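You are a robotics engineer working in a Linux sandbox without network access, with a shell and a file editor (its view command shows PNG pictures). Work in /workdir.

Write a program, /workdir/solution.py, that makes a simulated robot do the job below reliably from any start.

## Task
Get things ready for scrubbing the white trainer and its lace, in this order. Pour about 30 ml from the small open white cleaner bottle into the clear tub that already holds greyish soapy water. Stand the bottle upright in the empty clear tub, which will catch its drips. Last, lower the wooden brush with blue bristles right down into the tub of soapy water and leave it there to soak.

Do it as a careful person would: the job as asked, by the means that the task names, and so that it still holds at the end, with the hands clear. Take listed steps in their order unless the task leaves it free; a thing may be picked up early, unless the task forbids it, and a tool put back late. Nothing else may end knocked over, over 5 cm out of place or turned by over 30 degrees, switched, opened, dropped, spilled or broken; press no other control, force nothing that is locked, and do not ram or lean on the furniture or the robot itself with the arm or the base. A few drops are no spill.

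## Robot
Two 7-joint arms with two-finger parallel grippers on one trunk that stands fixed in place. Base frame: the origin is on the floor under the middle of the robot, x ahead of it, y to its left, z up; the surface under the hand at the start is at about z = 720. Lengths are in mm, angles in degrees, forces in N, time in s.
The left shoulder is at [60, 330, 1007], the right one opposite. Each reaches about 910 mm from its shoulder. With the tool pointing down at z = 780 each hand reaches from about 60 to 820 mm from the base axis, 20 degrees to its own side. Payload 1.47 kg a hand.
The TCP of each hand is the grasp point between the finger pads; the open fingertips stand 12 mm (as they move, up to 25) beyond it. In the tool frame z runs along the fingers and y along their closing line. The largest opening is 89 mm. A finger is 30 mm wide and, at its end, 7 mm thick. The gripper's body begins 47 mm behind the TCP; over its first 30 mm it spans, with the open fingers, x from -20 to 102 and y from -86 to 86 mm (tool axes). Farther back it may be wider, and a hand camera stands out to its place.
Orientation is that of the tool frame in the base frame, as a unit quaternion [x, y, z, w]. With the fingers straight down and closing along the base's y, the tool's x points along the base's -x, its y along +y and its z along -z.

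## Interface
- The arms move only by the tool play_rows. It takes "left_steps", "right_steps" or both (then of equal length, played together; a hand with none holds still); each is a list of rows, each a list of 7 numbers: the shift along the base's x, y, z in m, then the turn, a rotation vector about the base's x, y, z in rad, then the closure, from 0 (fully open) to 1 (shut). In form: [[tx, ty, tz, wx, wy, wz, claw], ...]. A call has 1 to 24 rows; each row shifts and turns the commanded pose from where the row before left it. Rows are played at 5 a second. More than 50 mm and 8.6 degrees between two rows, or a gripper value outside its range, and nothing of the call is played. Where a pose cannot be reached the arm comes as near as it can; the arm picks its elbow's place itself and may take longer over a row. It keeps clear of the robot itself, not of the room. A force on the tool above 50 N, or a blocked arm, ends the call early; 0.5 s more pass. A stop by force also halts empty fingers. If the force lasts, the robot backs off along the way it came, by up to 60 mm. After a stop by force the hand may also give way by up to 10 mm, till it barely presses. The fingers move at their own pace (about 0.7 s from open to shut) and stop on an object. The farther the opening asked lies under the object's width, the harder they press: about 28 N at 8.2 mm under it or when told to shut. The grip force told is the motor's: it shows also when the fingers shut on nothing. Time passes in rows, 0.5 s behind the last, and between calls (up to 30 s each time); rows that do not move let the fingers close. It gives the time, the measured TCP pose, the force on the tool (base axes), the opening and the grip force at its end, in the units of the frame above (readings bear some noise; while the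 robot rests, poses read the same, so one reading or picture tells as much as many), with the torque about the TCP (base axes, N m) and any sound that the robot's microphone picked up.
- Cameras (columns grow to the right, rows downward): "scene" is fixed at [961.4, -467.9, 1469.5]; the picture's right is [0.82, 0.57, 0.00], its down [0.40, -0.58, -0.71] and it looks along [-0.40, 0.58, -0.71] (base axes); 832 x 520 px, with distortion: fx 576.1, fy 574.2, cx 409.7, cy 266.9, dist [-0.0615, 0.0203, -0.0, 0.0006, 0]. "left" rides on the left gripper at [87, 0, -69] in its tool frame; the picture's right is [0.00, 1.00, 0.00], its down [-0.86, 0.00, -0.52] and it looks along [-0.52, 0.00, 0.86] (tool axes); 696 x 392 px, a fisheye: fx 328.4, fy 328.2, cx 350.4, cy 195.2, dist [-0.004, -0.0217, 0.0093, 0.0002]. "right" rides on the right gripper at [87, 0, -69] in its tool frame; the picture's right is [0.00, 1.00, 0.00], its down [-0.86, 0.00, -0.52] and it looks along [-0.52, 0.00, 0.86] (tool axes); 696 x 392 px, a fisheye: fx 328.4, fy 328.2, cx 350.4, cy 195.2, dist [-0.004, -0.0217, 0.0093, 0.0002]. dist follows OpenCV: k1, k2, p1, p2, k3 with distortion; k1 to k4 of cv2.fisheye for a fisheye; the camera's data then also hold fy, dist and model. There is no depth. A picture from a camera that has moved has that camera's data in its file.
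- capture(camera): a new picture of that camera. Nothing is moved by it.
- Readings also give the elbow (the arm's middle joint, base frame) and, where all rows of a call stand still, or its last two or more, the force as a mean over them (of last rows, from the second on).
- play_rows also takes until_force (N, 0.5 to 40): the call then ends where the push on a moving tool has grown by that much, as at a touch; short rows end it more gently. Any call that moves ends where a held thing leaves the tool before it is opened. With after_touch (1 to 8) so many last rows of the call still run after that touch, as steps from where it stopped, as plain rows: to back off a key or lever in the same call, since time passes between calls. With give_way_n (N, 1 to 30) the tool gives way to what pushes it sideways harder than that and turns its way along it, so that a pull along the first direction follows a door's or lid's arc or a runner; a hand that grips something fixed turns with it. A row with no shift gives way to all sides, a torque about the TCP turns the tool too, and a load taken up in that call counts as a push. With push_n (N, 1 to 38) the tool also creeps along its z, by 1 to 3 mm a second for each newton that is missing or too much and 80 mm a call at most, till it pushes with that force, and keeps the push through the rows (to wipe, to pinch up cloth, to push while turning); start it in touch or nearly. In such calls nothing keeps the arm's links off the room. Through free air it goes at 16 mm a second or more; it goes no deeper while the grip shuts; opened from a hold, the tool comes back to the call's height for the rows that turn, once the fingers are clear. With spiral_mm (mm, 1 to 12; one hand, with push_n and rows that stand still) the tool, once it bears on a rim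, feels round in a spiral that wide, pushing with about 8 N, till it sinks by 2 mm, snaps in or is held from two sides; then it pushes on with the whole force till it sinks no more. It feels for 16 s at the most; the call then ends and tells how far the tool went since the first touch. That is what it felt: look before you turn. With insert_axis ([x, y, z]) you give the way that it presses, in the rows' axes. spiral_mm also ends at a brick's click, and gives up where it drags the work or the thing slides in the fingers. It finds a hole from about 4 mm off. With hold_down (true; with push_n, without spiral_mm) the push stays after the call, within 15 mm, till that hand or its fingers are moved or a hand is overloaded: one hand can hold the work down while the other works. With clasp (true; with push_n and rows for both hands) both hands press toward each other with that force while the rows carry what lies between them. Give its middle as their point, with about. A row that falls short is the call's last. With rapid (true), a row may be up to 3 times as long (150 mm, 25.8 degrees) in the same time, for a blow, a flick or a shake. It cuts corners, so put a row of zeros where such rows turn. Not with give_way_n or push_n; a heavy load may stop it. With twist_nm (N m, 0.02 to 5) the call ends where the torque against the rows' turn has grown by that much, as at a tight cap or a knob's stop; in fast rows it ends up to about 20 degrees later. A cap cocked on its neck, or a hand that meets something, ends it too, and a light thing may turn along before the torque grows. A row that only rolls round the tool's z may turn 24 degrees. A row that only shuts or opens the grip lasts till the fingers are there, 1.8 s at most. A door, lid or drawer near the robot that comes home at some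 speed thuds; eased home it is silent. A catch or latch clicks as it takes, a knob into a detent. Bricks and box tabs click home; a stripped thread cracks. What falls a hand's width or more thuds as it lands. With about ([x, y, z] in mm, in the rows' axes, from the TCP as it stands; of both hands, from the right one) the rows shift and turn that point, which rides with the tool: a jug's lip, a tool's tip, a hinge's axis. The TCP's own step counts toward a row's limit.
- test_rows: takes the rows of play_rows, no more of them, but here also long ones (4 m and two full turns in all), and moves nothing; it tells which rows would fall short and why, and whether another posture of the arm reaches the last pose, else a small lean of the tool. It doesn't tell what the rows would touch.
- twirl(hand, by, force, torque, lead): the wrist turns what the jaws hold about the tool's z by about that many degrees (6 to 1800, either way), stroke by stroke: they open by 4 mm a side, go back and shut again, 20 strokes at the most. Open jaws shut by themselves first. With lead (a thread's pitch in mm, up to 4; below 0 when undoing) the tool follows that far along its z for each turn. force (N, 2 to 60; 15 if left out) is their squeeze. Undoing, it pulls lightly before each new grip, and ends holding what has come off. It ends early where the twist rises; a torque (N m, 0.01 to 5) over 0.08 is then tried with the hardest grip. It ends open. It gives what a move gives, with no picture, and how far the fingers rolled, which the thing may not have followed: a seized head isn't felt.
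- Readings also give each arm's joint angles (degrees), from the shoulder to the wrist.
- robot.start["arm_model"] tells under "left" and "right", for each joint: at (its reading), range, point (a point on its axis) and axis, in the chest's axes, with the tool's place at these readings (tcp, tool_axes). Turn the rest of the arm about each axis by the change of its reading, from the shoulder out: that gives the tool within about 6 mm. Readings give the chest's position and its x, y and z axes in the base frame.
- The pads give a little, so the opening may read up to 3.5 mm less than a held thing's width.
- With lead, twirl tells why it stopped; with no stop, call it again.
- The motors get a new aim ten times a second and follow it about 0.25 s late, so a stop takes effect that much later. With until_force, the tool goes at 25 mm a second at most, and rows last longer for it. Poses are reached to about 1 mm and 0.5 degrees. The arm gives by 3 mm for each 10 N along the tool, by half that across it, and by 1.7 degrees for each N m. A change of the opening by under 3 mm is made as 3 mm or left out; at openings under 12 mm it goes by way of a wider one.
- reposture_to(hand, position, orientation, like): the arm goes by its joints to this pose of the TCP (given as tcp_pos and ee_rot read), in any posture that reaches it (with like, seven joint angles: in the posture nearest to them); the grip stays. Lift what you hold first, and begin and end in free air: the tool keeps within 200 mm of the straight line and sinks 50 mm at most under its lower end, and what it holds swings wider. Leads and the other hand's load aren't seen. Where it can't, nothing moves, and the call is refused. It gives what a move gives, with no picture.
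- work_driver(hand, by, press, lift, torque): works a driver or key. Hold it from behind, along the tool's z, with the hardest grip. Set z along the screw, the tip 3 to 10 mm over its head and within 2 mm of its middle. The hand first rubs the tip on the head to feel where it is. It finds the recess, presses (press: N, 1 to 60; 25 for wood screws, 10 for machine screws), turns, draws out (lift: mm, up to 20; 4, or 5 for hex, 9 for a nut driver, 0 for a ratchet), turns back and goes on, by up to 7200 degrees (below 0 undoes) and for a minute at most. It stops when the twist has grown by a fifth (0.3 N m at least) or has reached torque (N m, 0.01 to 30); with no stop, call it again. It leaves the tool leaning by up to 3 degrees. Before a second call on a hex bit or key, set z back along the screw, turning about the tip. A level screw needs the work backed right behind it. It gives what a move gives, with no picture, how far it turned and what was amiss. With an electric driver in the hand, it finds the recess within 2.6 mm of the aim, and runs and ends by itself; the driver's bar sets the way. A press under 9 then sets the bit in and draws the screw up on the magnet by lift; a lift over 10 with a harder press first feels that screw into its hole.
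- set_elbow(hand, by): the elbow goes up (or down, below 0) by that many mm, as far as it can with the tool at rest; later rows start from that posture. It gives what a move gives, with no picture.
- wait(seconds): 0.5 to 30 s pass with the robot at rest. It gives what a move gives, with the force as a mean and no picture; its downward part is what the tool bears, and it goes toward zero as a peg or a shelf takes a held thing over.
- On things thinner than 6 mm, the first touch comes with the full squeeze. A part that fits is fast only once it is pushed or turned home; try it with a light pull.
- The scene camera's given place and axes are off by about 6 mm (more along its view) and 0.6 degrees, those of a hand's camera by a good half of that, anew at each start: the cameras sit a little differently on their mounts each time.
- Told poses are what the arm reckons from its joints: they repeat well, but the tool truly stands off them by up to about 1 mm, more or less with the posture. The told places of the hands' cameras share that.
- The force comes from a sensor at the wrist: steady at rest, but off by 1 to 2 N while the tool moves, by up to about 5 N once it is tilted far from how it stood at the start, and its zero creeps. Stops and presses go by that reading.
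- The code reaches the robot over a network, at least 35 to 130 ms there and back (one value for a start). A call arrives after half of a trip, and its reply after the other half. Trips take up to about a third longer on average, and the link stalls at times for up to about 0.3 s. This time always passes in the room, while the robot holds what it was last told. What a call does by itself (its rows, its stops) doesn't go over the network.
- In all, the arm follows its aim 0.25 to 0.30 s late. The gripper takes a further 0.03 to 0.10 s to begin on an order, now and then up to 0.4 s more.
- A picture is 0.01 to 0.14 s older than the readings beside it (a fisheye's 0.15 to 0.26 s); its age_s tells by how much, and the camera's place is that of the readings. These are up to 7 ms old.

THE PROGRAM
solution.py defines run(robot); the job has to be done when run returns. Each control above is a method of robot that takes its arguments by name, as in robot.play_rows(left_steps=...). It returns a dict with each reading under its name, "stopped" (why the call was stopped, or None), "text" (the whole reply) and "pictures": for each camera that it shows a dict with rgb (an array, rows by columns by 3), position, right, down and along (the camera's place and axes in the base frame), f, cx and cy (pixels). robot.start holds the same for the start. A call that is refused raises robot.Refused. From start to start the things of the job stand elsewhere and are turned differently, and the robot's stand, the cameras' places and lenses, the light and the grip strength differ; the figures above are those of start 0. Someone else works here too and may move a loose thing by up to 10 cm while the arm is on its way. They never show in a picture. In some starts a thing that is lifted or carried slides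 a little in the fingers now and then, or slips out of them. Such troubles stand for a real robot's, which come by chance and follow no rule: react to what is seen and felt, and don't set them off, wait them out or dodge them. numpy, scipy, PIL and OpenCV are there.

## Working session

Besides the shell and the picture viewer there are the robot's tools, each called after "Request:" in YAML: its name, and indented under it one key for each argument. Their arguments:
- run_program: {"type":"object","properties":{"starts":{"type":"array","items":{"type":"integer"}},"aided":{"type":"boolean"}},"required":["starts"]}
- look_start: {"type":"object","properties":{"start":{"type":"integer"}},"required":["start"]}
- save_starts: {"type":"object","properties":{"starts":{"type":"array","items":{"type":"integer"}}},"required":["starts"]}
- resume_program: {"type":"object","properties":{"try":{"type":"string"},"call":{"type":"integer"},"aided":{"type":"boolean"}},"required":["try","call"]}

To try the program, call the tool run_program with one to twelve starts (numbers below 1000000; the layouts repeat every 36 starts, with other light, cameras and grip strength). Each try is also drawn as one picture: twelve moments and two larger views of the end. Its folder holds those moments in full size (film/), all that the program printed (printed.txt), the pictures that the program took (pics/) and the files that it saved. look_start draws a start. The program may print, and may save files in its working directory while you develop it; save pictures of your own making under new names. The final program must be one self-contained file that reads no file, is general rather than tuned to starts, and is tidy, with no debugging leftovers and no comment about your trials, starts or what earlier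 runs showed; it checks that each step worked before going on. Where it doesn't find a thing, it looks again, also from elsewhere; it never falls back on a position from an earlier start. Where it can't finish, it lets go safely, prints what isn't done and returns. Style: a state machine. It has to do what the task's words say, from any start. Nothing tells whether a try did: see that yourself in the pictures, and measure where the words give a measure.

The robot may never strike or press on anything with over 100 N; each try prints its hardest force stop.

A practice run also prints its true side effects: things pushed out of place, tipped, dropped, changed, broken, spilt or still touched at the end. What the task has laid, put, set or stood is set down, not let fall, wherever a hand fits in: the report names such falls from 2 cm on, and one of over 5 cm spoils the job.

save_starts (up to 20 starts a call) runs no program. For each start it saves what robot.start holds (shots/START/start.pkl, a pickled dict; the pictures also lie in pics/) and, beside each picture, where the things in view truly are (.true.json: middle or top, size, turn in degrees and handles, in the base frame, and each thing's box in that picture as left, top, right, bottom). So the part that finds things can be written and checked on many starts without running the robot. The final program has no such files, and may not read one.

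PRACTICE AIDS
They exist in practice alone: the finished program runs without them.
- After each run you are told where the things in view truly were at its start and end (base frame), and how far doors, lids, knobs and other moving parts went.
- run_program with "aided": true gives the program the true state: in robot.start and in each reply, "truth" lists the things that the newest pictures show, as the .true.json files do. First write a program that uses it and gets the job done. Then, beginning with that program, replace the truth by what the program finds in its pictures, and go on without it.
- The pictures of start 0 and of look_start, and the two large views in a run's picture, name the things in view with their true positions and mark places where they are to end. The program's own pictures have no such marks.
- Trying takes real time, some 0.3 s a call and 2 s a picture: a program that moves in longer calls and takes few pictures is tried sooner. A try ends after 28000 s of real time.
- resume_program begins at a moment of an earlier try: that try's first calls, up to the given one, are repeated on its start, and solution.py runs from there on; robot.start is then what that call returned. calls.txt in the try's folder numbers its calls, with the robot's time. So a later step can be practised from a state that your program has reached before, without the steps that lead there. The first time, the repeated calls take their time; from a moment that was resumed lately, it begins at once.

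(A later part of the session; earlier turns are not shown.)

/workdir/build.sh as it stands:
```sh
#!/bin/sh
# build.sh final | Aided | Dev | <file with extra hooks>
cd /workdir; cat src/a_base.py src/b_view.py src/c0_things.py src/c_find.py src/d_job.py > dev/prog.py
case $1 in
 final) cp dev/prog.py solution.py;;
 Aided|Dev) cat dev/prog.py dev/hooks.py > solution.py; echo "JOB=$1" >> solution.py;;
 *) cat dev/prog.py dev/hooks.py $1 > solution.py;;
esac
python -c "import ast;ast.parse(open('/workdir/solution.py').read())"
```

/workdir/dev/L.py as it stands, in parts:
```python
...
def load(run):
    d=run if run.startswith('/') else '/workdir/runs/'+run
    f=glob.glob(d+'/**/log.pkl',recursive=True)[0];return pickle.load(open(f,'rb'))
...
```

View /workdir/view/r063.png

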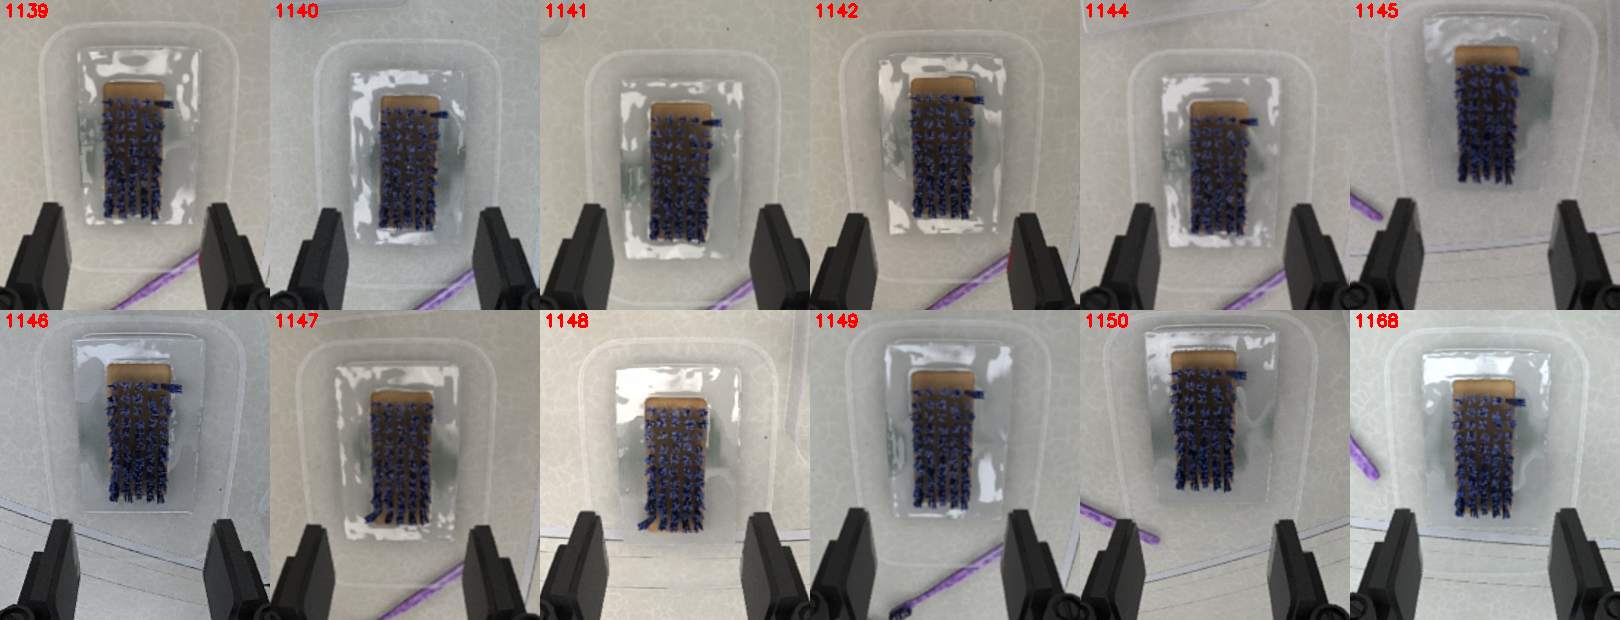

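View /workdir/runs/063_start1168/film.png

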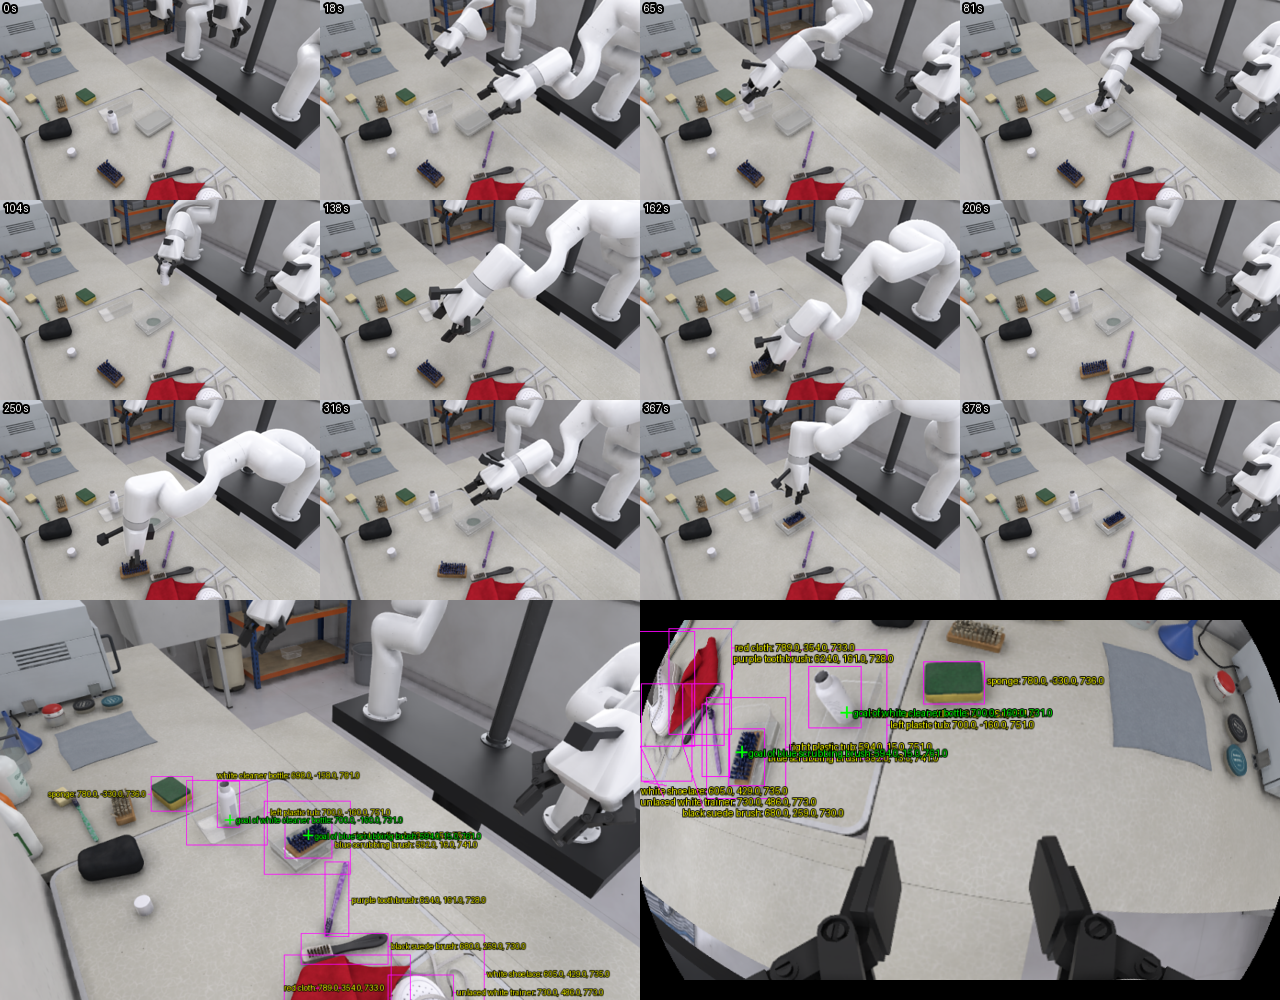

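```bash
cd /workdir && cat dev/x8.py; for s in 1139 1148; do echo $s; sed -n 30,60p runs/063_start$s/calls.txt | tr '\n' ';'; echo; done; grep -l . runs/04[5-9]*/printed.txt runs/050*/printed.txt | head; head -3 runs/045*/calls.txt runs/046*/calls.txt;  sed -n 30,60p runs/044_start1121/calls.txt | tr '\n' ';'
```

```text
def run(robot):
    j=Job(robot);a=min(j.arms,key=lambda a:abs(a.opening-39));a.closure=1;print(a.name,a.opening)
    a.rise_to(960);xy=np.array([640.,a.side*560.]);yaw=a.yaw_to(xy)
    a.move(at_height(a.position,960),facing(bearing(a.rotation[:,2]),35))
    a.move(at_height(xy,960),facing(yaw,35))
    a.move(at_height(xy,940),facing(yaw,0))
    s=1 if a.reading('joint angles')[6]<0 else -1
    R=a.rotation;p=a.position
    a.play([(p,R@turn(UP,s*k)) for k in range(0,181,6)])
    robot.wait(seconds=6);print(a.reading('joint angles'),a.position)
    R=a.rotation
    a.play([(p,R@turn(UP,k)) for k in (12,-12,12,-12,0)]);robot.wait(seconds=4)
1139
30 56.0 s capture;31 56.2 s capture;32 59.1 s play_rows;33 60.2 s wait;34 60.4 s capture;35 64.3 s play_rows;36 65.5 s wait;37 65.6 s capture;38 69.7 s play_rows;39 70.8 s wait;40 70.9 s capture;41 71.2 s capture;42 75.4 s play_rows;43 79.5 s play_rows;44 80.6 s wait;45 80.7 s capture;46 80.9 s capture;47 87.5 s play_rows;48 94.2 s wait;49 99.6 s play_rows;50 101.7 s play_rows;51 102.8 s wait;52 103.0 s capture;53 103.2 s capture;54 106.0 s play_rows;55 107.1 s wait;56 107.2 s capture;57 107.4 s capture;58 111.1 s play_rows;59 112.2 s wait;60 112.3 s capture;
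1148
30 59.1 s capture;31 59.2 s capture;32 62.9 s play_rows;33 64.0 s wait;34 64.0 s capture;35 67.8 s play_rows;36 68.9 s wait;37 68.9 s capture;38 73.0 s play_rows;39 74.0 s wait;40 74.0 s capture;41 74.2 s capture;42 77.7 s play_rows;43 82.0 s play_rows;44 83.0 s wait;45 83.1 s capture;46 83.2 s capture;47 89.5 s play_rows;48 96.0 s wait;49 101.4 s play_rows;50 102.2 s play_rows;51 103.2 s play_rows;52 104.3 s wait;53 104.3 s capture;54 104.4 s capture;55 108.7 s play_rows;56 109.8 s wait;57 109.8 s capture;58 109.9 s capture;59 113.3 s play_rows;60 114.4 s wait;
runs/045_start1107/printed.txt
runs/046_start1107/printed.txt
runs/047_start1121/printed.txt
runs/048_start1121/printed.txt
runs/049_start1124/printed.txt
runs/050_start1124/printed.txt
==> runs/045_start1107/calls.txt <==
1 3.2 s reposture_to
2 6.3 s reposture_to
3 7.4 s wait

==> runs/046_start1107/calls.txt <==
1 3.2 s reposture_to
2 6.3 s reposture_to
3 7.4 s wait
30 61.5 s capture;31 61.6 s capture;32 64.6 s play_rows;33 65.7 s wait;34 65.8 s capture;35 70.8 s play_rows;36 71.9 s wait;37 72.0 s capture;38 75.7 s play_rows;39 76.8 s wait;40 77.0 s capture;41 77.2 s capture;42 81.0 s play_rows;43 85.1 s play_rows;44 86.2 s wait;45 86.3 s capture;46 86.6 s capture;47 96.1 s play_rows;48 102.8 s wait;49 108.2 s play_rows;50 110.1 s play_rows;51 111.3 s wait;52 111.4 s capture;53 111.5 s capture;54 114.2 s play_rows;55 115.3 s wait;56 115.5 s capture;57 115.7 s capture;58 119.4 s play_rows;59 120.5 s wait;60 120.6 s capture;
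```

```bash
cd /workdir && ./build.sh dev/x8.py
```

```text
(no output)
```

Request:
resume_program:
  try: "063_start1148"
  call: 39

```text
start 1148: the program ran to its end; ended at 102 s after 9 calls; force stops 0; side effects: cleaner bottle tipped; spilled 47 ml or g; cleaner bottle is still touched; something was spilt; picture: runs/064_start1148/film.png
truly, at the start (base frame, mm): white cleaner bottle middle [927.0, -175.0, 777.0], turned 63.0 degrees; right plastic tub middle [526.0, -233.0, 751.0], turned -89.0 degrees; left plastic tub middle [612.0, -367.0, 751.0], turned 86.0 degrees; blue scrubbing brush middle [733.0, -65.0, 737.0], turned -18.0 degrees; lace loop middle [590.0, 617.0, 813.0]; lace loop middle [574.0, 669.0, 817.0]; laced white trainer middle [584.0, 640.0, 777.0], turned -2.0 degrees
truly, at the end (base frame, mm): white cleaner bottle middle [652.0, -564.0, 949.0], turned -77.0 degrees; right plastic tub middle [526.0, -233.0, 751.0], turned -89.0 degrees; left plastic tub middle [612.0, -367.0, 751.0], turned 86.0 degrees; blue scrubbing brush middle [733.0, -65.0, 737.0], turned -18.0 degrees; sponge middle [730.0, -530.0, 736.0]; pale soft brush middle [850.0, -550.0, 737.0], turned -98.0 degrees; lace loop middle [590.0, 617.0, 813.0]; white shoelace middle [555.0, 229.0, 735.0]; lace loop middle [574.0, 669.0, 817.0]; green toothbrush middle [940.0, -570.0, 728.0], turned -86.0 degrees; unlaced white trainer middle [680.0, 286.0, 773.0], turned -138.0 degrees; black polishing block middle [923.0, -377.0, 742.0], turned -94.0 degrees; laced white trainer middle [584.0, 640.0, 777.0], turned -2.0 degrees; wax block middle [970.0, -690.0, 730.0], turned -75.0 degrees; spray bottle trigger middle [1058.0, -522.0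, 945.0], turned to -0.0 degrees (shut 0.0, open 20.0); small spray bottle trigger middle [1071.0, -640.0, 900.0], turned to -0.0 degrees (shut 0.0, open 20.0)
truly, parts that move: spray bottle trigger turns from 0 (shut) to 20 (open) degrees: -0 at the start, -0 to -0 on the way, -0 at the end; small spray bottle trigger turns from 0 (shut) to 20 (open) degrees: -0 at the start, -0 to -0 on the way, -0 at the end
right 40.4
[  35.8   87.5  -76.2  129.1   10.5  -72.4 -102.9] [ 639.8 -559.   940.8]
```

Request:
resume_program:
  try: "063_start1148"
  call: 52

```text
start 1148: the program ran to its end; ended at 134 s after 9 calls; force stops 0; side effects: cleaner bottle tipped; spilled 18 ml or g; cleaner bottle is still touched; something was spilt; picture: runs/065_start1148/film.png
truly, at the start (base frame, mm): white cleaner bottle middle [927.0, -175.0, 777.0], turned 63.0 degrees; right plastic tub middle [526.0, -233.0, 751.0], turned -89.0 degrees; left plastic tub middle [612.0, -367.0, 751.0], turned 86.0 degrees; blue scrubbing brush middle [733.0, -65.0, 737.0], turned -18.0 degrees; lace loop middle [590.0, 617.0, 813.0]; lace loop middle [574.0, 669.0, 817.0]; laced white trainer middle [584.0, 640.0, 777.0], turned -2.0 degrees
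truly, at the end (base frame, mm): white cleaner bottle middle [651.0, -564.0, 949.0], turned -70.0 degrees; right plastic tub middle [526.0, -233.0, 751.0], turned -89.0 degrees; left plastic tub middle [612.0, -367.0, 751.0], turned 86.0 degrees; blue scrubbing brush middle [733.0, -65.0, 737.0], turned -18.0 degrees; sponge middle [730.0, -530.0, 736.0]; pale soft brush middle [850.0, -550.0, 737.0], turned -98.0 degrees; lace loop middle [590.0, 617.0, 813.0]; lace end middle [607.0, 643.0, 814.0]; white shoelace middle [555.0, 229.0, 735.0]; lace loop middle [574.0, 669.0, 817.0]; green toothbrush middle [940.0, -570.0, 728.0], turned -86.0 degrees; unlaced white trainer middle [680.0, 286.0, 773.0], turned -138.0 degrees; black polishing block middle [923.0, -377.0, 742.0], turned -94.0 degrees; laced white trainer middle [584.0, 640.0, 777.0], turned -2.0 degrees; wax block middle [970.0, -690.0, 730.0], turned -75.0 degrees; spray bottle trigger middle [1058.0, -522.0, 945.0], turned to -0.0 degrees (shut 0.0, open 20.0)
truly, parts that move: spray bottle trigger turns from 0 (shut) to 20 (open) degrees: -0 at the start, -0 to -0 on the way, -0 at the end
right 40.4
[  35.4   86.8  -75.5  128.9   11.   -72.2 -103.8] [ 639.6 -561.9  940.6]
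```

Request:
resume_program:
  try: "063_start1139"
  call: 39

```text
start 1139: the program ran to its end; ended at 101 s after 9 calls; force stops 0; side effects: cleaner bottle tipped; spilled 51 ml or g; cleaner bottle is still touched; something was spilt; picture: runs/066_start1139/film.png
truly, at the start (base frame, mm): white cleaner bottle middle [858.0, 24.0, 777.0], turned 4.0 degrees; right plastic tub middle [580.0, 10.0, 751.0], turned 0.0 degrees; left plastic tub middle [678.0, -167.0, 751.0], turned -81.0 degrees; blue scrubbing brush middle [804.0, 205.0, 737.0], turned -159.0 degrees; purple toothbrush middle [574.0, 161.0, 728.0], turned 40.0 degrees; sponge middle [730.0, -330.0, 736.0]
truly, at the end (base frame, mm): white cleaner bottle middle [649.0, 563.0, 949.0], turned -8.0 degrees; right plastic tub middle [580.0, 10.0, 751.0], turned 0.0 degrees; left plastic tub middle [678.0, -167.0, 751.0], turned -81.0 degrees; blue scrubbing brush middle [804.0, 205.0, 737.0], turned -159.0 degrees; unlaced white trainer middle [680.0, 486.0, 773.0], turned -138.0 degrees; white shoelace middle [555.0, 429.0, 735.0]; lace loop middle [590.0, 817.0, 813.0]; red cloth middle [739.0, 354.0, 733.0], its own corners [[571.0, 359.0, 743.0], [752.0, 344.0, 725.0], [831.0, 437.0, 723.0], [788.0, 363.0, 773.0]], 45% lying open; lace end middle [608.0, 843.0, 814.0]; lace loop middle [877.0, 727.0, 820.0]; lace loop middle [917.0, 703.0, 812.0]; laced white trainer middle [584.0, 840.0, 777.0], turned -2.0 degrees; right blue trainer middle [903.0, 711.0, 771.0], turned 2.0 degrees; black suede brush middle [630.0, 259.0, 730.0], turned -20.0 degrees; lace loop middle [902.0, 802.0, 813.0]; open grey carton middle [671.0, 919.0, 807.0], turned -104.0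 degrees
truly, parts that move: spray bottle trigger turns from 0 (shut) to 20 (open) degrees: -0 at the start, -0 to -0 on the way, -0 at the end
left 40.0
[-51.9  50.2  35.8 126.7  -5.3 -78.6 153.8] [640.4 559.7 940. ]
```

Request:
resume_program:
  try: "063_start1139"
  call: 51

```text
start 1139: the program ran to its end; ended at 133 s after 9 calls; force stops 0; side effects: cleaner bottle tipped; spilled 23 ml or g; cleaner bottle is still touched; something was spilt; picture: runs/067_start1139/film.png
truly, at the start (base frame, mm): white cleaner bottle middle [858.0, 24.0, 777.0], turned 4.0 degrees; right plastic tub middle [580.0, 10.0, 751.0], turned 0.0 degrees; left plastic tub middle [678.0, -167.0, 751.0], turned -81.0 degrees; blue scrubbing brush middle [804.0, 205.0, 737.0], turned -159.0 degrees; purple toothbrush middle [574.0, 161.0, 728.0], turned 40.0 degrees; sponge middle [730.0, -330.0, 736.0]
truly, at the end (base frame, mm): white cleaner bottle middle [650.0, 565.0, 949.0], turned -9.0 degrees; right plastic tub middle [580.0, 10.0, 751.0], turned 0.0 degrees; left plastic tub middle [678.0, -167.0, 751.0], turned -81.0 degrees; blue scrubbing brush middle [804.0, 205.0, 737.0], turned -159.0 degrees; unlaced white trainer middle [680.0, 486.0, 773.0], turned -138.0 degrees; white shoelace middle [555.0, 429.0, 735.0]; red cloth middle [739.0, 354.0, 733.0], its own corners [[571.0, 359.0, 743.0], [752.0, 344.0, 725.0], [831.0, 437.0, 723.0], [788.0, 363.0, 773.0]], 45% lying open; lace loop middle [877.0, 727.0, 820.0]; lace loop middle [917.0, 703.0, 812.0]; laced white trainer middle [584.0, 840.0, 777.0], turned -2.0 degrees; right blue trainer middle [903.0, 711.0, 771.0], turned 2.0 degrees; black suede brush middle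 [630.0, 259.0, 730.0], turned -20.0 degrees; lace loop middle [902.0, 802.0, 813.0]; open grey carton middle [671.0, 919.0, 807.0], turned -104.0 degrees; left blue trainer middle [889.0, 813.0, 771.0], turned 6.0 degrees; sponge middle [730.0, -330.0, 736.0]
left 40.0
[-52.4  49.8  36.1 127.   -5.1 -77.9 154.2] [639.9 561.1 940.3]
```

```bash
cd /workdir && ./build.sh final && cmp solution.py dev/solution_v9.py && echo same
```

```text
same
```

Request:
run_program:
  starts: [1151,1152,1153,1154,1155,1156,1157,1158,1159,1160,1161,1162]

```text
start 1151: the program ran to its end; ended at 386 s after 225 calls; force stops 0; side effects: none; picture: runs/068_start1151/film.png
truly, at the start (base frame, mm): white cleaner bottle middle [821.0, -58.0, 777.0], turned 150.0 degrees; right plastic tub middle [642.0, -10.0, 751.0], turned -70.0 degrees; left plastic tub middle [700.0, -160.0, 751.0], turned -90.0 degrees; blue scrubbing brush middle [864.0, 190.0, 737.0], turned 81.0 degrees
truly, at the end (base frame, mm): white cleaner bottle middle [699.0, -157.0, 781.0], turned 159.0 degrees; right plastic tub middle [642.0, -10.0, 751.0], turned -70.0 degrees; left plastic tub middle [700.0, -160.0, 751.0], turned -90.0 degrees; blue scrubbing brush middle [642.0, -7.0, 741.0], turned -160.0 degrees; white shoelace middle [605.0, 430.0, 735.0]; unlaced white trainer middle [730.0, 486.0, 773.0], turned -138.0 degrees; black suede brush middle [680.0, 259.0, 730.0], turned -20.0 degrees; purple toothbrush middle [624.0, 162.0, 728.0], turned 40.0 degrees; sponge middle [780.0, -330.0, 736.0]; red cloth middle [789.0, 354.0, 733.0], its own corners [[621.0, 359.0, 743.0], [802.0, 344.0, 725.0], [880.0, 437.0, 723.0], [838.0, 363.0, 773.0]], 45% lying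 open
truly, parts that move: spray bottle trigger turns from 0 (shut) to 20 (open) degrees: -0 at the start, -0 to -0 on the way, -0 at the end
take_bottle: the bottle has slid too far down
take_bottle: the bottle has slid too far down
Done: about 31 ml poured, the bottle stands in the empty tub, the brush soaks.

start 1152: the program ran to its end; ended at 248 s after 150 calls; force stops 0; side effects: none; picture: runs/068_start1152/film.png
truly, at the start (base frame, mm): white cleaner bottle middle [848.0, -51.0, 777.0], turned -92.0 degrees; right plastic tub middle [590.0, 67.0, 751.0], turned -96.0 degrees; left plastic tub middle [665.0, -136.0, 751.0], turned 82.0 degrees; blue scrubbing brush middle [863.0, 192.0, 737.0], turned 77.0 degrees; purple toothbrush middle [624.0, 211.0, 728.0], turned 40.0 degrees; black suede brush middle [680.0, 309.0, 730.0], turned -20.0 degrees; white shoelace middle [605.0, 479.0, 735.0]; red cloth middle [789.0, 404.0, 733.0], its own corners [[621.0, 409.0, 743.0], [802.0, 394.0, 725.0], [881.0, 487.0, 723.0], [838.0, 413.0, 773.0]], 45% lying open; unlaced white trainer middle [730.0, 536.0, 773.0], turned -138.0 degrees
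truly, at the end (base frame, mm): white cleaner bottle middle [668.0, -137.0, 781.0], turned -91.0 degrees; right plastic tub middle [590.0, 67.0, 751.0], turned -96.0 degrees; left plastic tub middle [665.0, -136.0, 751.0], turned 82.0 degrees; blue scrubbing brush middle [590.0, 66.0, 741.0], turned -6.0 degrees; white shoelace middle [605.0, 479.0, 735.0]; black suede brush middle [680.0, 309.0, 730.0], turned -20.0 degrees; purple toothbrush middle [624.0, 211.0, 728.0], turned 40.0 degrees; unlaced white trainer middle [730.0, 536.0, 773.0], turned -138.0 degrees; red cloth middle [789.0, 404.0, 733.0], its own corners [[621.0, 409.0, 743.0], [802.0, 394.0, 725.0], [881.0, 487.0, 723.0], [838.0, 413.0, 773.0]], 45% lying open
truly, parts that move: spray bottle trigger turns from 0 (shut) to 20 (open) degrees: -0 at the start, -0 to -0 on the way, -0 at the end; small spray bottle trigger turns from 0 (shut) to 20 (open) degrees: -0 at the start, -0 to -0 on the way, -0 at the end
fetch_brush: the held thing has slipped
Done: about 30 ml poured, the bottle stands in the empty tub, the brush soaks.

start 1153: the program ran to its end; ended at 271 s after 172 calls; force stops 0; side effects: none; picture: runs/068_start1153/film.png
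truly, at the start (base frame, mm): white cleaner bottle middle [769.0, 53.0, 777.0], turned -140.0 degrees; right plastic tub middle [615.0, 2.0, 751.0], turned -94.0 degrees; left plastic tub middle [700.0, -160.0, 751.0], turned -90.0 degrees; blue scrubbing brush middle [872.0, 136.0, 737.0], turned -37.0 degrees; purple toothbrush middle [624.0, 161.0, 728.0], turned 40.0 degrees; white shoelace middle [605.0, 429.0, 735.0]; black suede brush middle [680.0, 259.0, 730.0], turned -20.0 degrees
truly, at the end (base frame, mm): white cleaner bottle middle [693.0, -161.0, 781.0], turned -153.0 degrees; right plastic tub middle [615.0, 2.0, 751.0], turned -94.0 degrees; left plastic tub middle [700.0, -160.0, 751.0], turned -90.0 degrees; blue scrubbing brush middle [615.0, -1.0, 741.0], turned -4.0 degrees; white shoelace middle [605.0, 429.0, 735.0]; unlaced white trainer middle [730.0, 486.0, 773.0], turned -138.0 degrees; black suede brush middle [680.0, 259.0, 730.0], turned -20.0 degrees; purple toothbrush middle [624.0, 161.0, 728.0], turned 40.0 degrees; sponge middle [780.0, -330.0, 736.0]; red cloth middle [789.0, 354.0, 733.0], its own corners [[621.0, 359.0, 743.0], [802.0, 344.0, 725.0], [881.0, 437.0, 723.0], [838.0, 363.0, 773.0]], 45% lying open
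truly, parts that move: spray bottle trigger turns from 0 (shut) to 20 (open) degrees: -0 at the start, -0 to -0 on the way, -0 at the end
take_brush: the held thing has slipped
Done: about 31 ml poured, the bottle stands in the empty tub, the brush soaks.

start 1154: the program ran to its end; ended at 191 s after 108 calls; force stops 0; side effects: none; picture: runs/068_start1154/film.png
truly, at the start (base frame, mm): white cleaner bottle middle [889.0, 25.0, 777.0], turned 115.0 degrees; right plastic tub middle [580.0, 10.0, 751.0], turned 0.0 degrees; left plastic tub middle [629.0, -173.0, 751.0], turned -81.0 degrees; blue scrubbing brush middle [762.0, 166.0, 737.0], turned 107.0 degrees; purple toothbrush middle [574.0, 162.0, 728.0], turned 40.0 degrees; black suede brush middle [630.0, 259.0, 730.0], turned -20.0 degrees; white shoelace middle [555.0, 430.0, 735.0]
truly, at the end (base frame, mm): white cleaner bottle middle [632.0, -170.0, 781.0], turned 96.0 degrees; right plastic tub middle [580.0, 10.0, 751.0], turned 0.0 degrees; left plastic tub middle [629.0, -173.0, 751.0], turned -81.0 degrees; blue scrubbing brush middle [580.0, 10.0, 741.0], turned 89.0 degrees; white shoelace middle [555.0, 430.0, 735.0]; unlaced white trainer middle [680.0, 486.0, 773.0], turned -138.0 degrees; black suede brush middle [630.0, 259.0, 730.0], turned -20.0 degrees; sponge middle [730.0, -330.0, 736.0]; purple toothbrush middle [574.0, 162.0, 728.0], turned 40.0 degrees; red cloth middle [739.0, 354.0, 733.0], its own corners [[571.0, 359.0, 743.0], [752.0, 344.0, 725.0], [830.0, 437.0, 723.0], [788.0, 363.0, 773.0]], 45% lying open
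truly, parts that move: spray bottle trigger turns from 0 (shut) to 20 (open) degrees: -0 at the start, -0 to -0 on the way, -0 at the end
Done: about 31 ml poured, the bottle stands in the empty tub, the brush soaks.

start 1155: the program ran to its end; ended at 185 s after 111 calls; force stops 0; side effects: none; picture: runs/068_start1155/film.png
truly, at the start (base frame, mm): white cleaner bottle middle [735.0, -82.0, 777.0], turned -34.0 degrees; right plastic tub middle [630.0, -40.0, 751.0], turned 0.0 degrees; left plastic tub middle [796.0, -204.0, 751.0], turned -88.0 degrees; blue scrubbing brush middle [843.0, 97.0, 737.0], turned -164.0 degrees; purple toothbrush middle [624.0, 111.0, 728.0], turned 40.0 degrees; black suede brush middle [680.0, 209.0, 730.0], turned -20.0 degrees; white shoelace middle [605.0, 379.0, 735.0]
truly, at the end (base frame, mm): white cleaner bottle middle [793.0, -200.0, 781.0], turned -43.0 degrees; right plastic tub middle [630.0, -40.0, 751.0], turned 0.0 degrees; left plastic tub middle [796.0, -204.0, 751.0], turned -88.0 degrees; blue scrubbing brush middle [631.0, -33.0, 741.0], turned 90.0 degrees; white shoelace middle [605.0, 379.0, 735.0]; unlaced white trainer middle [730.0, 436.0, 773.0], turned -138.0 degrees; black suede brush middle [680.0, 209.0, 730.0], turned -20.0 degrees; sponge middle [780.0, -380.0, 736.0]
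truly, parts that move: spray bottle trigger turns from 0 (shut) to 20 (open) degrees: -0 at the start, -0 to -0 on the way, -0 at the end; small spray bottle trigger turns from 0 (shut) to 20 (open) degrees: -0 at the start, -0 to -0 on the way, -0 at the end
Done: about 30 ml poured, the bottle stands in the empty tub, the brush soaks.

start 1156: the program ran to its end; ended at 185 s after 108 calls; force stops 0; side effects: none; picture: runs/068_start1156/film.png
truly, at the start (base frame, mm): white cleaner bottle middle [810.0, 221.0, 777.0], turned 153.0 degrees; right plastic tub middle [580.0, 60.0, 751.0], turned 0.0 degrees; left plastic tub middle [650.0, -110.0, 751.0], turned -90.0 degrees; blue scrubbing brush middle [725.0, 166.0, 737.0], turned 64.0 degrees; purple toothbrush middle [574.0, 211.0, 728.0], turned 40.0 degrees
truly, at the end (base frame, mm): white cleaner bottle middle [651.0, -113.0, 781.0], turned 125.0 degrees; right plastic tub middle [580.0, 60.0, 751.0], turned 0.0 degrees; left plastic tub middle [650.0, -110.0, 751.0], turned -90.0 degrees; blue scrubbing brush middle [579.0, 60.0, 741.0], turned -90.0 degrees; white shoelace middle [555.0, 479.0, 735.0]; black suede brush middle [630.0, 309.0, 730.0], turned -20.0 degrees; purple toothbrush middle [574.0, 211.0, 728.0], turned 40.0 degrees; unlaced white trainer middle [680.0, 536.0, 773.0], turned -138.0 degrees; red cloth middle [739.0, 404.0, 733.0], its own corners [[571.0, 409.0, 743.0], [752.0, 394.0, 725.0], [831.0, 487.0, 723.0], [788.0, 413.0, 773.0]], 45% lying open; sponge middle [730.0, -280.0, 736.0]
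truly, parts that move: spray bottle trigger turns from 0 (shut) to 20 (open) degrees: -0 at the start, -0 to -0 on the way, -0 at the end
Done: about 30 ml poured, the bottle stands in the empty tub, the brush soaks.

start 1157: the program ran to its end; ended at 896 s after 506 calls; force stops 0; side effects: cleaner bottle tipped; picture: runs/068_start1157/film.png
truly, at the start (base frame, mm): white cleaner bottle middle [760.0, -147.0, 777.0], turned -129.0 degrees; right plastic tub middle [568.0, -6.0, 751.0], turned -111.0 degrees; left plastic tub middle [600.0, -185.0, 751.0], turned 97.0 degrees; blue scrubbing brush middle [809.0, 141.0, 737.0], turned -47.0 degrees; purple toothbrush middle [574.0, 161.0, 728.0], turned 40.0 degrees; black suede brush middle [630.0, 259.0, 730.0], turned -20.0 degrees
truly, at the end (base frame, mm): white cleaner bottle middle [729.0, -158.0, 764.0], turned -115.0 degrees; right plastic tub middle [568.0, -6.0, 751.0], turned -111.0 degrees; left plastic tub middle [596.0, -186.0, 751.0], turned 97.0 degrees; blue scrubbing brush middle [809.0, 141.0, 737.0], turned -47.0 degrees; white shoelace middle [555.0, 429.0, 735.0]; unlaced white trainer middle [680.0, 486.0, 773.0], turned -138.0 degrees; black suede brush middle [630.0, 259.0, 730.0], turned -20.0 degrees; sponge middle [730.0, -330.0, 736.0]; purple toothbrush middle [574.0, 161.0, 728.0], turned 40.0 degrees; red cloth middle [739.0, 354.0, 733.0], its own corners [[571.0, 359.0, 743.0], [752.0, 344.0, 725.0], [831.0, 437.0, 723.0], [788.0, 363.0, 773.0]], 45% lying open
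truly, parts that move: spray bottle trigger turns from 0 (shut) to 20 (open) degrees: -0 at the start, -0 to -0 on the way, -0 at the end
pour: the bottle has slid too far down
take_bottle: the bottle is not seen standing
take_bottle: the bottle is not seen standing
take_bottle: the bottle is not seen standing
take_bottle: the bottle is not seen standing
take_bottle: the bottle is not seen standing
take_bottle: the bottle is not seen standing
take_bottle: the bottle is not seen standing
take_bottle: the bottle is not seen standing
take_bottle: the bottle is not seen standing
take_bottle: the bottle is not seen standing
take_bottle: the bottle is not seen standing
take_bottle: the bottle is not seen standing
take_bottle: the bottle is not seen standing
take_bottle: the bottle is not seen standing
take_bottle: the bottle is not seen standing
take_bottle: the bottle is not seen standing
take_bottle: the bottle is not seen standing
take_bottle: the bottle is not seen standing
take_bottle: the bottle is not seen standing
survey: tried too often
Not done: pouring the cleaner; standing the bottle in the empty tub; putting the brush in the soapy water

start 1158: the program ran to its end; ended at 190 s after 110 calls; force stops 0; side effects: none; picture: runs/068_start1158/film.png
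truly, at the start (base frame, mm): white cleaner bottle middle [716.0, 108.0, 777.0], turned -63.0 degrees; right plastic tub middle [625.0, 5.0, 751.0], turned -94.0 degrees; left plastic tub middle [650.0, -160.0, 751.0], turned -90.0 degrees; blue scrubbing brush middle [808.0, 148.0, 737.0], turned -81.0 degrees; purple toothbrush middle [574.0, 161.0, 728.0], turned 40.0 degrees; black suede brush middle [630.0, 259.0, 730.0], turned -20.0 degrees; white shoelace middle [555.0, 429.0, 735.0]
truly, at the end (base frame, mm): white cleaner bottle middle [650.0, -163.0, 781.0], turned -79.0 degrees; right plastic tub middle [625.0, 5.0, 751.0], turned -94.0 degrees; left plastic tub middle [650.0, -160.0, 751.0], turned -90.0 degrees; blue scrubbing brush middle [625.0, 6.0, 741.0], turned -6.0 degrees; white shoelace middle [555.0, 429.0, 735.0]; unlaced white trainer middle [680.0, 486.0, 773.0], turned -138.0 degrees; black suede brush middle [630.0, 259.0, 730.0], turned -20.0 degrees; sponge middle [730.0, -330.0, 736.0]; purple toothbrush middle [574.0, 161.0, 728.0], turned 40.0 degrees; red cloth middle [739.0, 354.0, 733.0], its own corners [[571.0, 359.0, 743.0], [752.0, 344.0, 725.0], [831.0, 437.0, 723.0], [788.0, 363.0, 773.0]], 45% lying open
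truly, parts that move: spray bottle trigger turns from 0 (shut) to 20 (open) degrees: -0 at the start, -0 to -0 on the way, -0 at the end
Done: about 30 ml poured, the bottle stands in the empty tub, the brush soaks.

start 1159: the program ran to its end; ended at 508 s after 293 calls; force stops 0; side effects: none; picture: runs/068_start1159/film.png
truly, at the start (base frame, mm): white cleaner bottle middle [862.0, 237.0, 777.0], turned -7.0 degrees; right plastic tub middle [598.0, 48.0, 751.0], turned -115.0 degrees; left plastic tub middle [650.0, -110.0, 751.0], turned -90.0 degrees; blue scrubbing brush middle [794.0, 172.0, 737.0], turned -178.0 degrees
truly, at the end (base frame, mm): white cleaner bottle middle [655.0, -113.0, 781.0], turned -37.0 degrees; right plastic tub middle [598.0, 48.0, 751.0], turned -115.0 degrees; left plastic tub middle [650.0, -110.0, 751.0], turned -90.0 degrees; blue scrubbing brush middle [600.0, 47.0, 741.0], turned 155.0 degrees; white shoelace middle [555.0, 479.0, 735.0]; black suede brush middle [630.0, 309.0, 730.0], turned -20.0 degrees; purple toothbrush middle [574.0, 211.0, 728.0], turned 40.0 degrees; unlaced white trainer middle [680.0, 536.0, 773.0], turned -138.0 degrees; red cloth middle [739.0, 404.0, 733.0], its own corners [[571.0, 409.0, 743.0], [752.0, 394.0, 725.0], [831.0, 487.0, 723.0], [788.0, 413.0, 773.0]], 45% lying open; sponge middle [730.0, -280.0, 736.0]
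truly, parts that move: spray bottle trigger turns from 0 (shut) to 20 (open) degrees: -0 at the start, -0 to -0 on the way, -0 at the end
pour: the inside of the bottle is not made out
pour: the bottle has slid too far down
take_brush: the hand met something beside the brush
take_brush: the held thing has slipped
Done: about 27 ml poured, the bottle stands in the empty tub, the brush soaks.

start 1160: the program ran to its end; ended at 248 s after 149 calls; force stops 0; side effects: none; picture: runs/068_start1160/film.png
truly, at the start (base frame, mm): white cleaner bottle middle [862.0, -108.0, 777.0], turned -10.0 degrees; right plastic tub middle [602.0, 47.0, 751.0], turned -115.0 degrees; left plastic tub middle [700.0, -110.0, 751.0], turned -90.0 degrees; blue scrubbing brush middle [812.0, 194.0, 737.0], turned 55.0 degrees
truly, at the end (base frame, mm): white cleaner bottle middle [700.0, -108.0, 781.0], turned -17.0 degrees; right plastic tub middle [602.0, 48.0, 751.0], turned -115.0 degrees; left plastic tub middle [700.0, -110.0, 751.0], turned -90.0 degrees; blue scrubbing brush middle [602.0, 44.0, 741.0], turned -27.0 degrees; white shoelace middle [605.0, 480.0, 735.0]; black suede brush middle [680.0, 309.0, 730.0], turned -20.0 degrees; purple toothbrush middle [624.0, 212.0, 728.0], turned 40.0 degrees; unlaced white trainer middle [730.0, 536.0, 773.0], turned -138.0 degrees; red cloth middle [789.0, 404.0, 733.0], its own corners [[621.0, 409.0, 743.0], [802.0, 394.0, 725.0], [880.0, 487.0, 723.0], [838.0, 413.0, 773.0]], 45% lying open
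truly, parts that move: spray bottle trigger turns from 0 (shut) to 20 (open) degrees: -0 at the start, -0 to -0 on the way, -0 at the end; small spray bottle trigger turns from 0 (shut) to 20 (open) degrees: -0 at the start, -0 to -0 on the way, -0 at the end
take_bottle: the held thing has slipped
Done: about 30 ml poured, the bottle stands in the empty tub, the brush soaks.

start 1161: the program ran to its end; ended at 183 s after 108 calls; force stops 0; side effects: none; picture: runs/068_start1161/film.png
truly, at the start (base frame, mm): white cleaner bottle middle [914.0, 247.0, 777.0], turned -131.0 degrees; right plastic tub middle [529.0, 5.0, 751.0], turned 87.0 degrees; left plastic tub middle [598.0, -172.0, 751.0], turned -70.0 degrees; blue scrubbing brush middle [787.0, 160.0, 737.0], turned -172.0 degrees; purple toothbrush middle [574.0, 161.0, 728.0], turned 40.0 degrees; white shoelace middle [555.0, 429.0, 735.0]; black suede brush middle [630.0, 259.0, 730.0], turned -20.0 degrees
truly, at the end (base frame, mm): white cleaner bottle middle [598.0, -171.0, 781.0], turned -168.0 degrees; right plastic tub middle [529.0, 5.0, 751.0], turned 87.0 degrees; left plastic tub middle [598.0, -172.0, 751.0], turned -70.0 degrees; blue scrubbing brush middle [531.0, 7.0, 741.0], turned 178.0 degrees; white shoelace middle [555.0, 429.0, 735.0]; unlaced white trainer middle [680.0, 486.0, 773.0], turned -138.0 degrees; black suede brush middle [630.0, 259.0, 730.0], turned -20.0 degrees; sponge middle [730.0, -330.0, 736.0]; purple toothbrush middle [574.0, 161.0, 728.0], turned 40.0 degrees; red cloth middle [739.0, 354.0, 733.0], its own corners [[571.0, 359.0, 743.0], [752.0, 344.0, 725.0], [831.0, 437.0, 723.0], [788.0, 363.0, 773.0]], 45%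 lying open
truly, parts that move: spray bottle trigger turns from 0 (shut) to 20 (open) degrees: -0 at the start, -0 to -0 on the way, -0 at the end
Done: about 31 ml poured, the bottle stands in the empty tub, the brush soaks.

start 1162: the program ran to its end; ended at 209 s after 120 calls; force stops 0; side effects: none; picture: runs/068_start1162/film.png
truly, at the start (base frame, mm): white cleaner bottle middle [709.0, 5.0, 777.0], turned 65.0 degrees; right plastic tub middle [526.0, 71.0, 751.0], turned -89.0 degrees; left plastic tub middle [696.0, -123.0, 751.0], turned -113.0 degrees; blue scrubbing brush middle [795.0, 208.0, 737.0], turned 5.0 degrees; purple toothbrush middle [574.0, 211.0, 728.0], turned 40.0 degrees; black suede brush middle [630.0, 309.0, 730.0], turned -20.0 degrees
truly, at the end (base frame, mm): white cleaner bottle middle [694.0, -126.0, 781.0], turned 54.0 degrees; right plastic tub middle [526.0, 71.0, 751.0], turned -89.0 degrees; left plastic tub middle [696.0, -123.0, 751.0], turned -113.0 degrees; blue scrubbing brush middle [525.0, 71.0, 741.0], turned 1.0 degrees; white shoelace middle [555.0, 479.0, 735.0]; black suede brush middle [630.0, 309.0, 730.0], turned -20.0 degrees; purple toothbrush middle [574.0, 211.0, 728.0], turned 40.0 degrees; unlaced white trainer middle [680.0, 536.0, 773.0], turned -138.0 degrees; red cloth middle [739.0, 404.0, 733.0], its own corners [[571.0, 409.0, 743.0], [752.0, 394.0, 725.0], [831.0, 487.0, 723.0], [788.0, 413.0, 773.0]], 45% lying open; sponge middle [730.0, -280.0, 736.0]
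truly, parts that move: spray bottle trigger turns from 0 (shut) to 20 (open) degrees: -0 at the start, -0 to -0 on the way, -0 at the end
Done: about 31 ml poured, the bottle stands in the empty tub, the brush soaks.
```

```bash
cd /workdir; sed -n 22,62p runs/068_start1157/calls.txt | tr '\n' ';'; ls runs/068_start1157/pics/*.png | sed 's/.*\///' | head -36 | tr '\n' ' '; cat src/c_find.py
```

```text
22 45.1 s capture;23 46.6 s play_rows;24 47.7 s wait;25 47.7 s capture;26 47.8 s capture;27 48.9 s play_rows;28 52.3 s play_rows;29 53.4 s wait;30 53.4 s capture;31 53.5 s capture;32 56.0 s play_rows;33 57.1 s wait;34 57.1 s capture;35 60.7 s play_rows;36 61.7 s wait;37 61.8 s capture;38 64.6 s play_rows;39 65.6 s wait;40 65.7 s capture;41 65.8 s capture;42 68.5 s play_rows;43 72.6 s play_rows;44 73.6 s wait;45 73.7 s capture;46 73.8 s capture;47 81.5 s play_rows;48 83.1 s play_rows;49 84.2 s wait;50 84.2 s capture;51 84.3 s capture;52 89.2 s play_rows;53 93.2 s play_rows;54 94.3 s wait;55 94.4 s capture;56 94.5 s capture;57 98.2 s wait;58 102.7 s play_rows;59 103.7 s play_rows;60 105.7 s play_rows;61 111.1 s play_rows;62 112.9 s play_rows;000_left.png 000_right.png 000_scene.png 005_left.png 006_right.png 007_scene.png 011_left.png 012_right.png 017_left.png 018_right.png 024_right.png 025_scene.png 028_right.png 029_scene.png 034_right.png 035_scene.png 038_right.png 042_right.png 045_right.png 047_scene.png 052_right.png 053_scene.png 058_right.png 059_scene.png 064_right.png 065_scene.png 081_left.png 082_right.png 083_scene.png 087_left.png 088_right.png 093_left.png 094_right.png 100_right.png 101_scene.png 106_left.png 

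# ---------------------------------------------------------------- the held bottle

def polish(score, start, scale):
    """The nearby maximum of a score."""
    simplex = start + np.eye(len(start) + 1, len(start)) * scale
    fit = optimize.minimize(lambda x: -score(x), start, method="Nelder-Mead",
                            options={"initial_simplex": simplex, "xatol": 0.03, "fatol": 1e-3})
    return fit.x, -fit.fun


def log_light(view):
    return np.log(cv2.GaussianBlur(view.rgb.mean(axis=2), (0, 0), 0.7) + 10)


def rim_contrast(view, light, axis):
    """A score for places of a bottle's mouth: how well a bright rim shows there round a dark inside."""
    rings = np.array([ring(np.zeros(3), axis, MOUTH_RADIUS + offset) for offset in (0, -1.2, 1.2)])

    def contrast(middles):
        rim, inner, outer = np.moveaxis(view.sample(light, middles[..., None, None, :] + rings), -2, 0)
        shown = np.minimum(inner, outer) > 2
        return (shown * (np.tanh(3 * (rim - inner)) + np.tanh(6 * np.minimum(rim - outer, rim - inner)))).mean(axis=-1)

    return contrast


def find_mouth(view, guess, axis):
    """Middle of a near bottle's mouth, or None if it is not seen."""
    contrast = rim_contrast(view, log_light(view), axis)
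    across = unit(np.cross(axis, np.cross(view.axes[0], axis)))
    steps = np.array(list(itertools.product(np.arange(-7, 7.1, 0.7), np.arange(-18, 18.1, 0.7), range(-42, 10, 3))))
    middles = guess + steps @ np.array([across, np.cross(axis, across), axis])
    scores = np.concatenate([contrast(part) for part in np.array_split(middles, 8)])
    middle, score = polish(contrast, middles[scores.argmax()], 0.5)
    return middle if score > 0.6 else None


def off_axis(view, points, middle, axis):
    """How far from a ring's middle the rays from the camera to points pass through the ring's plane."""
    rays = points - view.origin
    crossings = view.origin + rays * ((middle - view.origin) @ axis / (rays @ axis))[..., None]
    return np.linalg.norm(crossings - middle, axis=-1)


def find_lean(view, mouth, axis, hinge, play):
    """Mouth and rough axis of a near bottle that is likely to have pivoted about a hinge by play degrees at most.

    The axis is told by the edges below the mouth: the neck's lower end, inside and outside, and the shoulder.
    """
    light = log_light(view)
    edges = ((NECK_LENGTH, NECK_RADIUS, 0.4), (NECK_LENGTH, NECK_RADIUS + 1.2, 1), (SHOULDER_DEPTH, BOTTLE_RADIUS, 1))

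    def sharpness(top, now_axis, depth, radius):
        middle, outward = top - depth * now_axis, ring(np.zeros(3), now_axis, 1.0, 72)
        points = middle + radius * outward
        shown = (off_axis(view, points, top, now_axis) - MOUTH_RADIUS) * np.sign(radius - MOUTH_RADIUS) > 1.4
        across = np.array([-4.5, -1.5, 1.5, 4.5]) * np.linalg.norm(middle - view.origin) / view.focal[0]
        steps = np.diff(view.sample(light, points + across[:, None, None] * outward), axis=0)
        inner, edge, outer = np.abs(ndimage.uniform_filter1d(steps, 5, mode="wrap"))
        return shown @ np.tanh((edge - (inner + outer) / 2) / 0.1)

    def fit(pivot):
        now_axis = turn(hinge, pivot) @ axis
        top, contrast = polish(rim_contrast(view, light, now_axis), mouth, (0.5, 0.5, 2))
        score = 40 * contrast + sum(share * sharpness(top, now_axis, depth, radius) for depth, radius, share in edges)
        return score - min((pivot / play) ** 2, 5), top, now_axis

    return max(map(fit, range(-24, 25)), key=lambda result: result[0])[1:]


def look_into_bottle(view, mouth, axis, hinge, play):
    """Ml of cleaner in the nearly upright bottle (None if no level shows), and the bottle's true axis.

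    Two rings show through the mouth: where the teal cleaner meets the wall, and the edge of the dark bottom, which
    refraction lifts by a quarter of the depth. They tell the level unless it is shallow or seen from straight above.
    The axis may be off by up to play degrees about the hinge.
    """
    colour = np.log(cv2.GaussianBlur(view.rgb, (0, 0), 0.8) + 10)
    features = np.dstack([colour.mean(axis=2), colour[..., 1] - colour[..., 0]])
    spokes = ring(np.zeros(3), axis, 1.0, 60)

    def edge(lift, levels, pivot, lean):
        """How much darker and greener it is just inside a ring than outside, where the neck shows it."""
        rotation = turn(hinge, pivot) @ turn(np.cross(axis, hinge), lean)
        now_axis, outward = rotation @ axis, spokes @ rotation.T
        depths = np.reshape(levels, (-1, 1, 1)) * now_axis[2] - INNER_RADIUS * outward[:, 2:]
        rise = depths / now_axis[2] * now_axis if lift == 1 else lift * depths * UP
        points = mouth - INNER_HEIGHT * now_axis + INNER_RADIUS * outward + rise
        outer, inner = points + 0.7 * outward, points - 0.7 * outward
        shown = 1.0
        for depth in (0, NECK_LENGTH):
            margin = NECK_RADIUS - 0.1 - off_axis(view, outer, mouth - depth * now_axis, now_axis)
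            shown = shown * np.clip(2 * margin, 0, 1)
        step = view.sample(features, inner) - view.sample(features, outer)
        return -shown * step[..., 0], shown * step[..., 1]

    def agreement(levels, pivot, lean):
        darker, greener = edge(1, levels, pivot, lean)
        surface = np.tanh(greener / 0.07) + 0.5 * np.tanh(darker / 0.2)
        darker, greener = edge(0.25, levels, pivot, lean)
        floor = np.tanh(darker / 0.25) - 0.5 * np.tanh(np.maximum(greener, 0) / 0.07)
        return (surface + floor).sum(axis=1) - 2 * (pivot / play) ** 2 - lean ** 2

    levels, pivots = np.arange(1.0, 80.0), np.arange(-play, play + 0.1, 0.25)
    scores = np.array([agreement(levels, pivot, 0) for pivot in pivots])
    row, column = np.unravel_index(scores.argmax(), scores.shape)
    (level, pivot, lean), score = polish(lambda x: agreement(*x)[0], np.array([levels[column], pivots[row], 0]),
                                         (1.0, 0.2, 0.3))
    if score < 8:
        raise Trouble("the inside of the bottle is not made out")
    _, greener = edge(1, level, pivot, lean)
    teal = greener.any() and np.median(greener[greener != 0]) > 0.026
    true_axis = turn(hinge, pivot) @ axis
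    seen_aslant = np.linalg.norm(np.cross(view.origin - mouth, true_axis)) > 8.5
    return np.pi * INNER_RADIUS ** 2 * level / 1000 if teal and seen_aslant and level > 10 else None, true_axis
```

```bash
cd /workdir && sed -n 62,70p runs/068_start1157/calls.txt | tr '\n' ';'; python - <<'E'
import cv2,glob,numpy as np,json
r='runs/068_start1157/pics/'
t=[]
for n in ['034','038','042','045','052','058','064']:
    f=r+n+'_right.png';im=cv2.imread(f)[:,150:550].copy();d=json.load(open(f[:-3]+'json'));c=d.get('camera',d);print(n,c['position'],np.round(c['along'],2))
    cv2.putText(im,n,(4,16),0,0.55,(0,0,255),2);t.append(im)
s=cv2.imread(r+'083_scene.png')[150:346,200:400];t.append(cv2.resize(s,(400,392),interpolation=cv2.INTER_CUBIC))
cv2.imwrite('view/r068.png',np.vstack([np.hstack(t[:4]),np.hstack(t[4:])]))
E
python dev/t_ax.py '068_start1157' 2>&1 | tail -12
```

```text
62 112.9 s play_rows;63 113.9 s play_rows;64 115.9 s play_rows;65 118.2 s play_rows;66 119.7 s play_rows;67 122.2 s reposture_to;68 123.2 s wait;69 123.3 s capture;70 123.4 s capture;034 [745.6, -146.7, 902.1] [ 0.39  0.1  -0.91]
038 [745.7, -146.8, 902.2] [ 0.39  0.1  -0.91]
042 [745.3, -146.4, 1035.1] [ 0.39  0.1  -0.91]
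045 [448.5, -78.7, 1035.2] [ 0.33  0.22 -0.92]
052 [506.9, 15.5, 891.3] [ 0.9  -0.02 -0.43]
058 [453.2, -75.8, 1035.2] [ 0.3   0.19 -0.93]
064 [504.9, 26.1, 892.6] [ 0.9  -0.02 -0.44]
Traceback (most recent call last):
  File "/workdir/dev/t_ax.py", line 6, in <module>
    run=sys.argv[1];ns=sys.argv[2:];v=pic(run,ns[0]);p,R=toolpose(v);arm=types.SimpleNamespace(position=p,rotation=R)
                                              ~~^^^
IndexError: list index out of range
```

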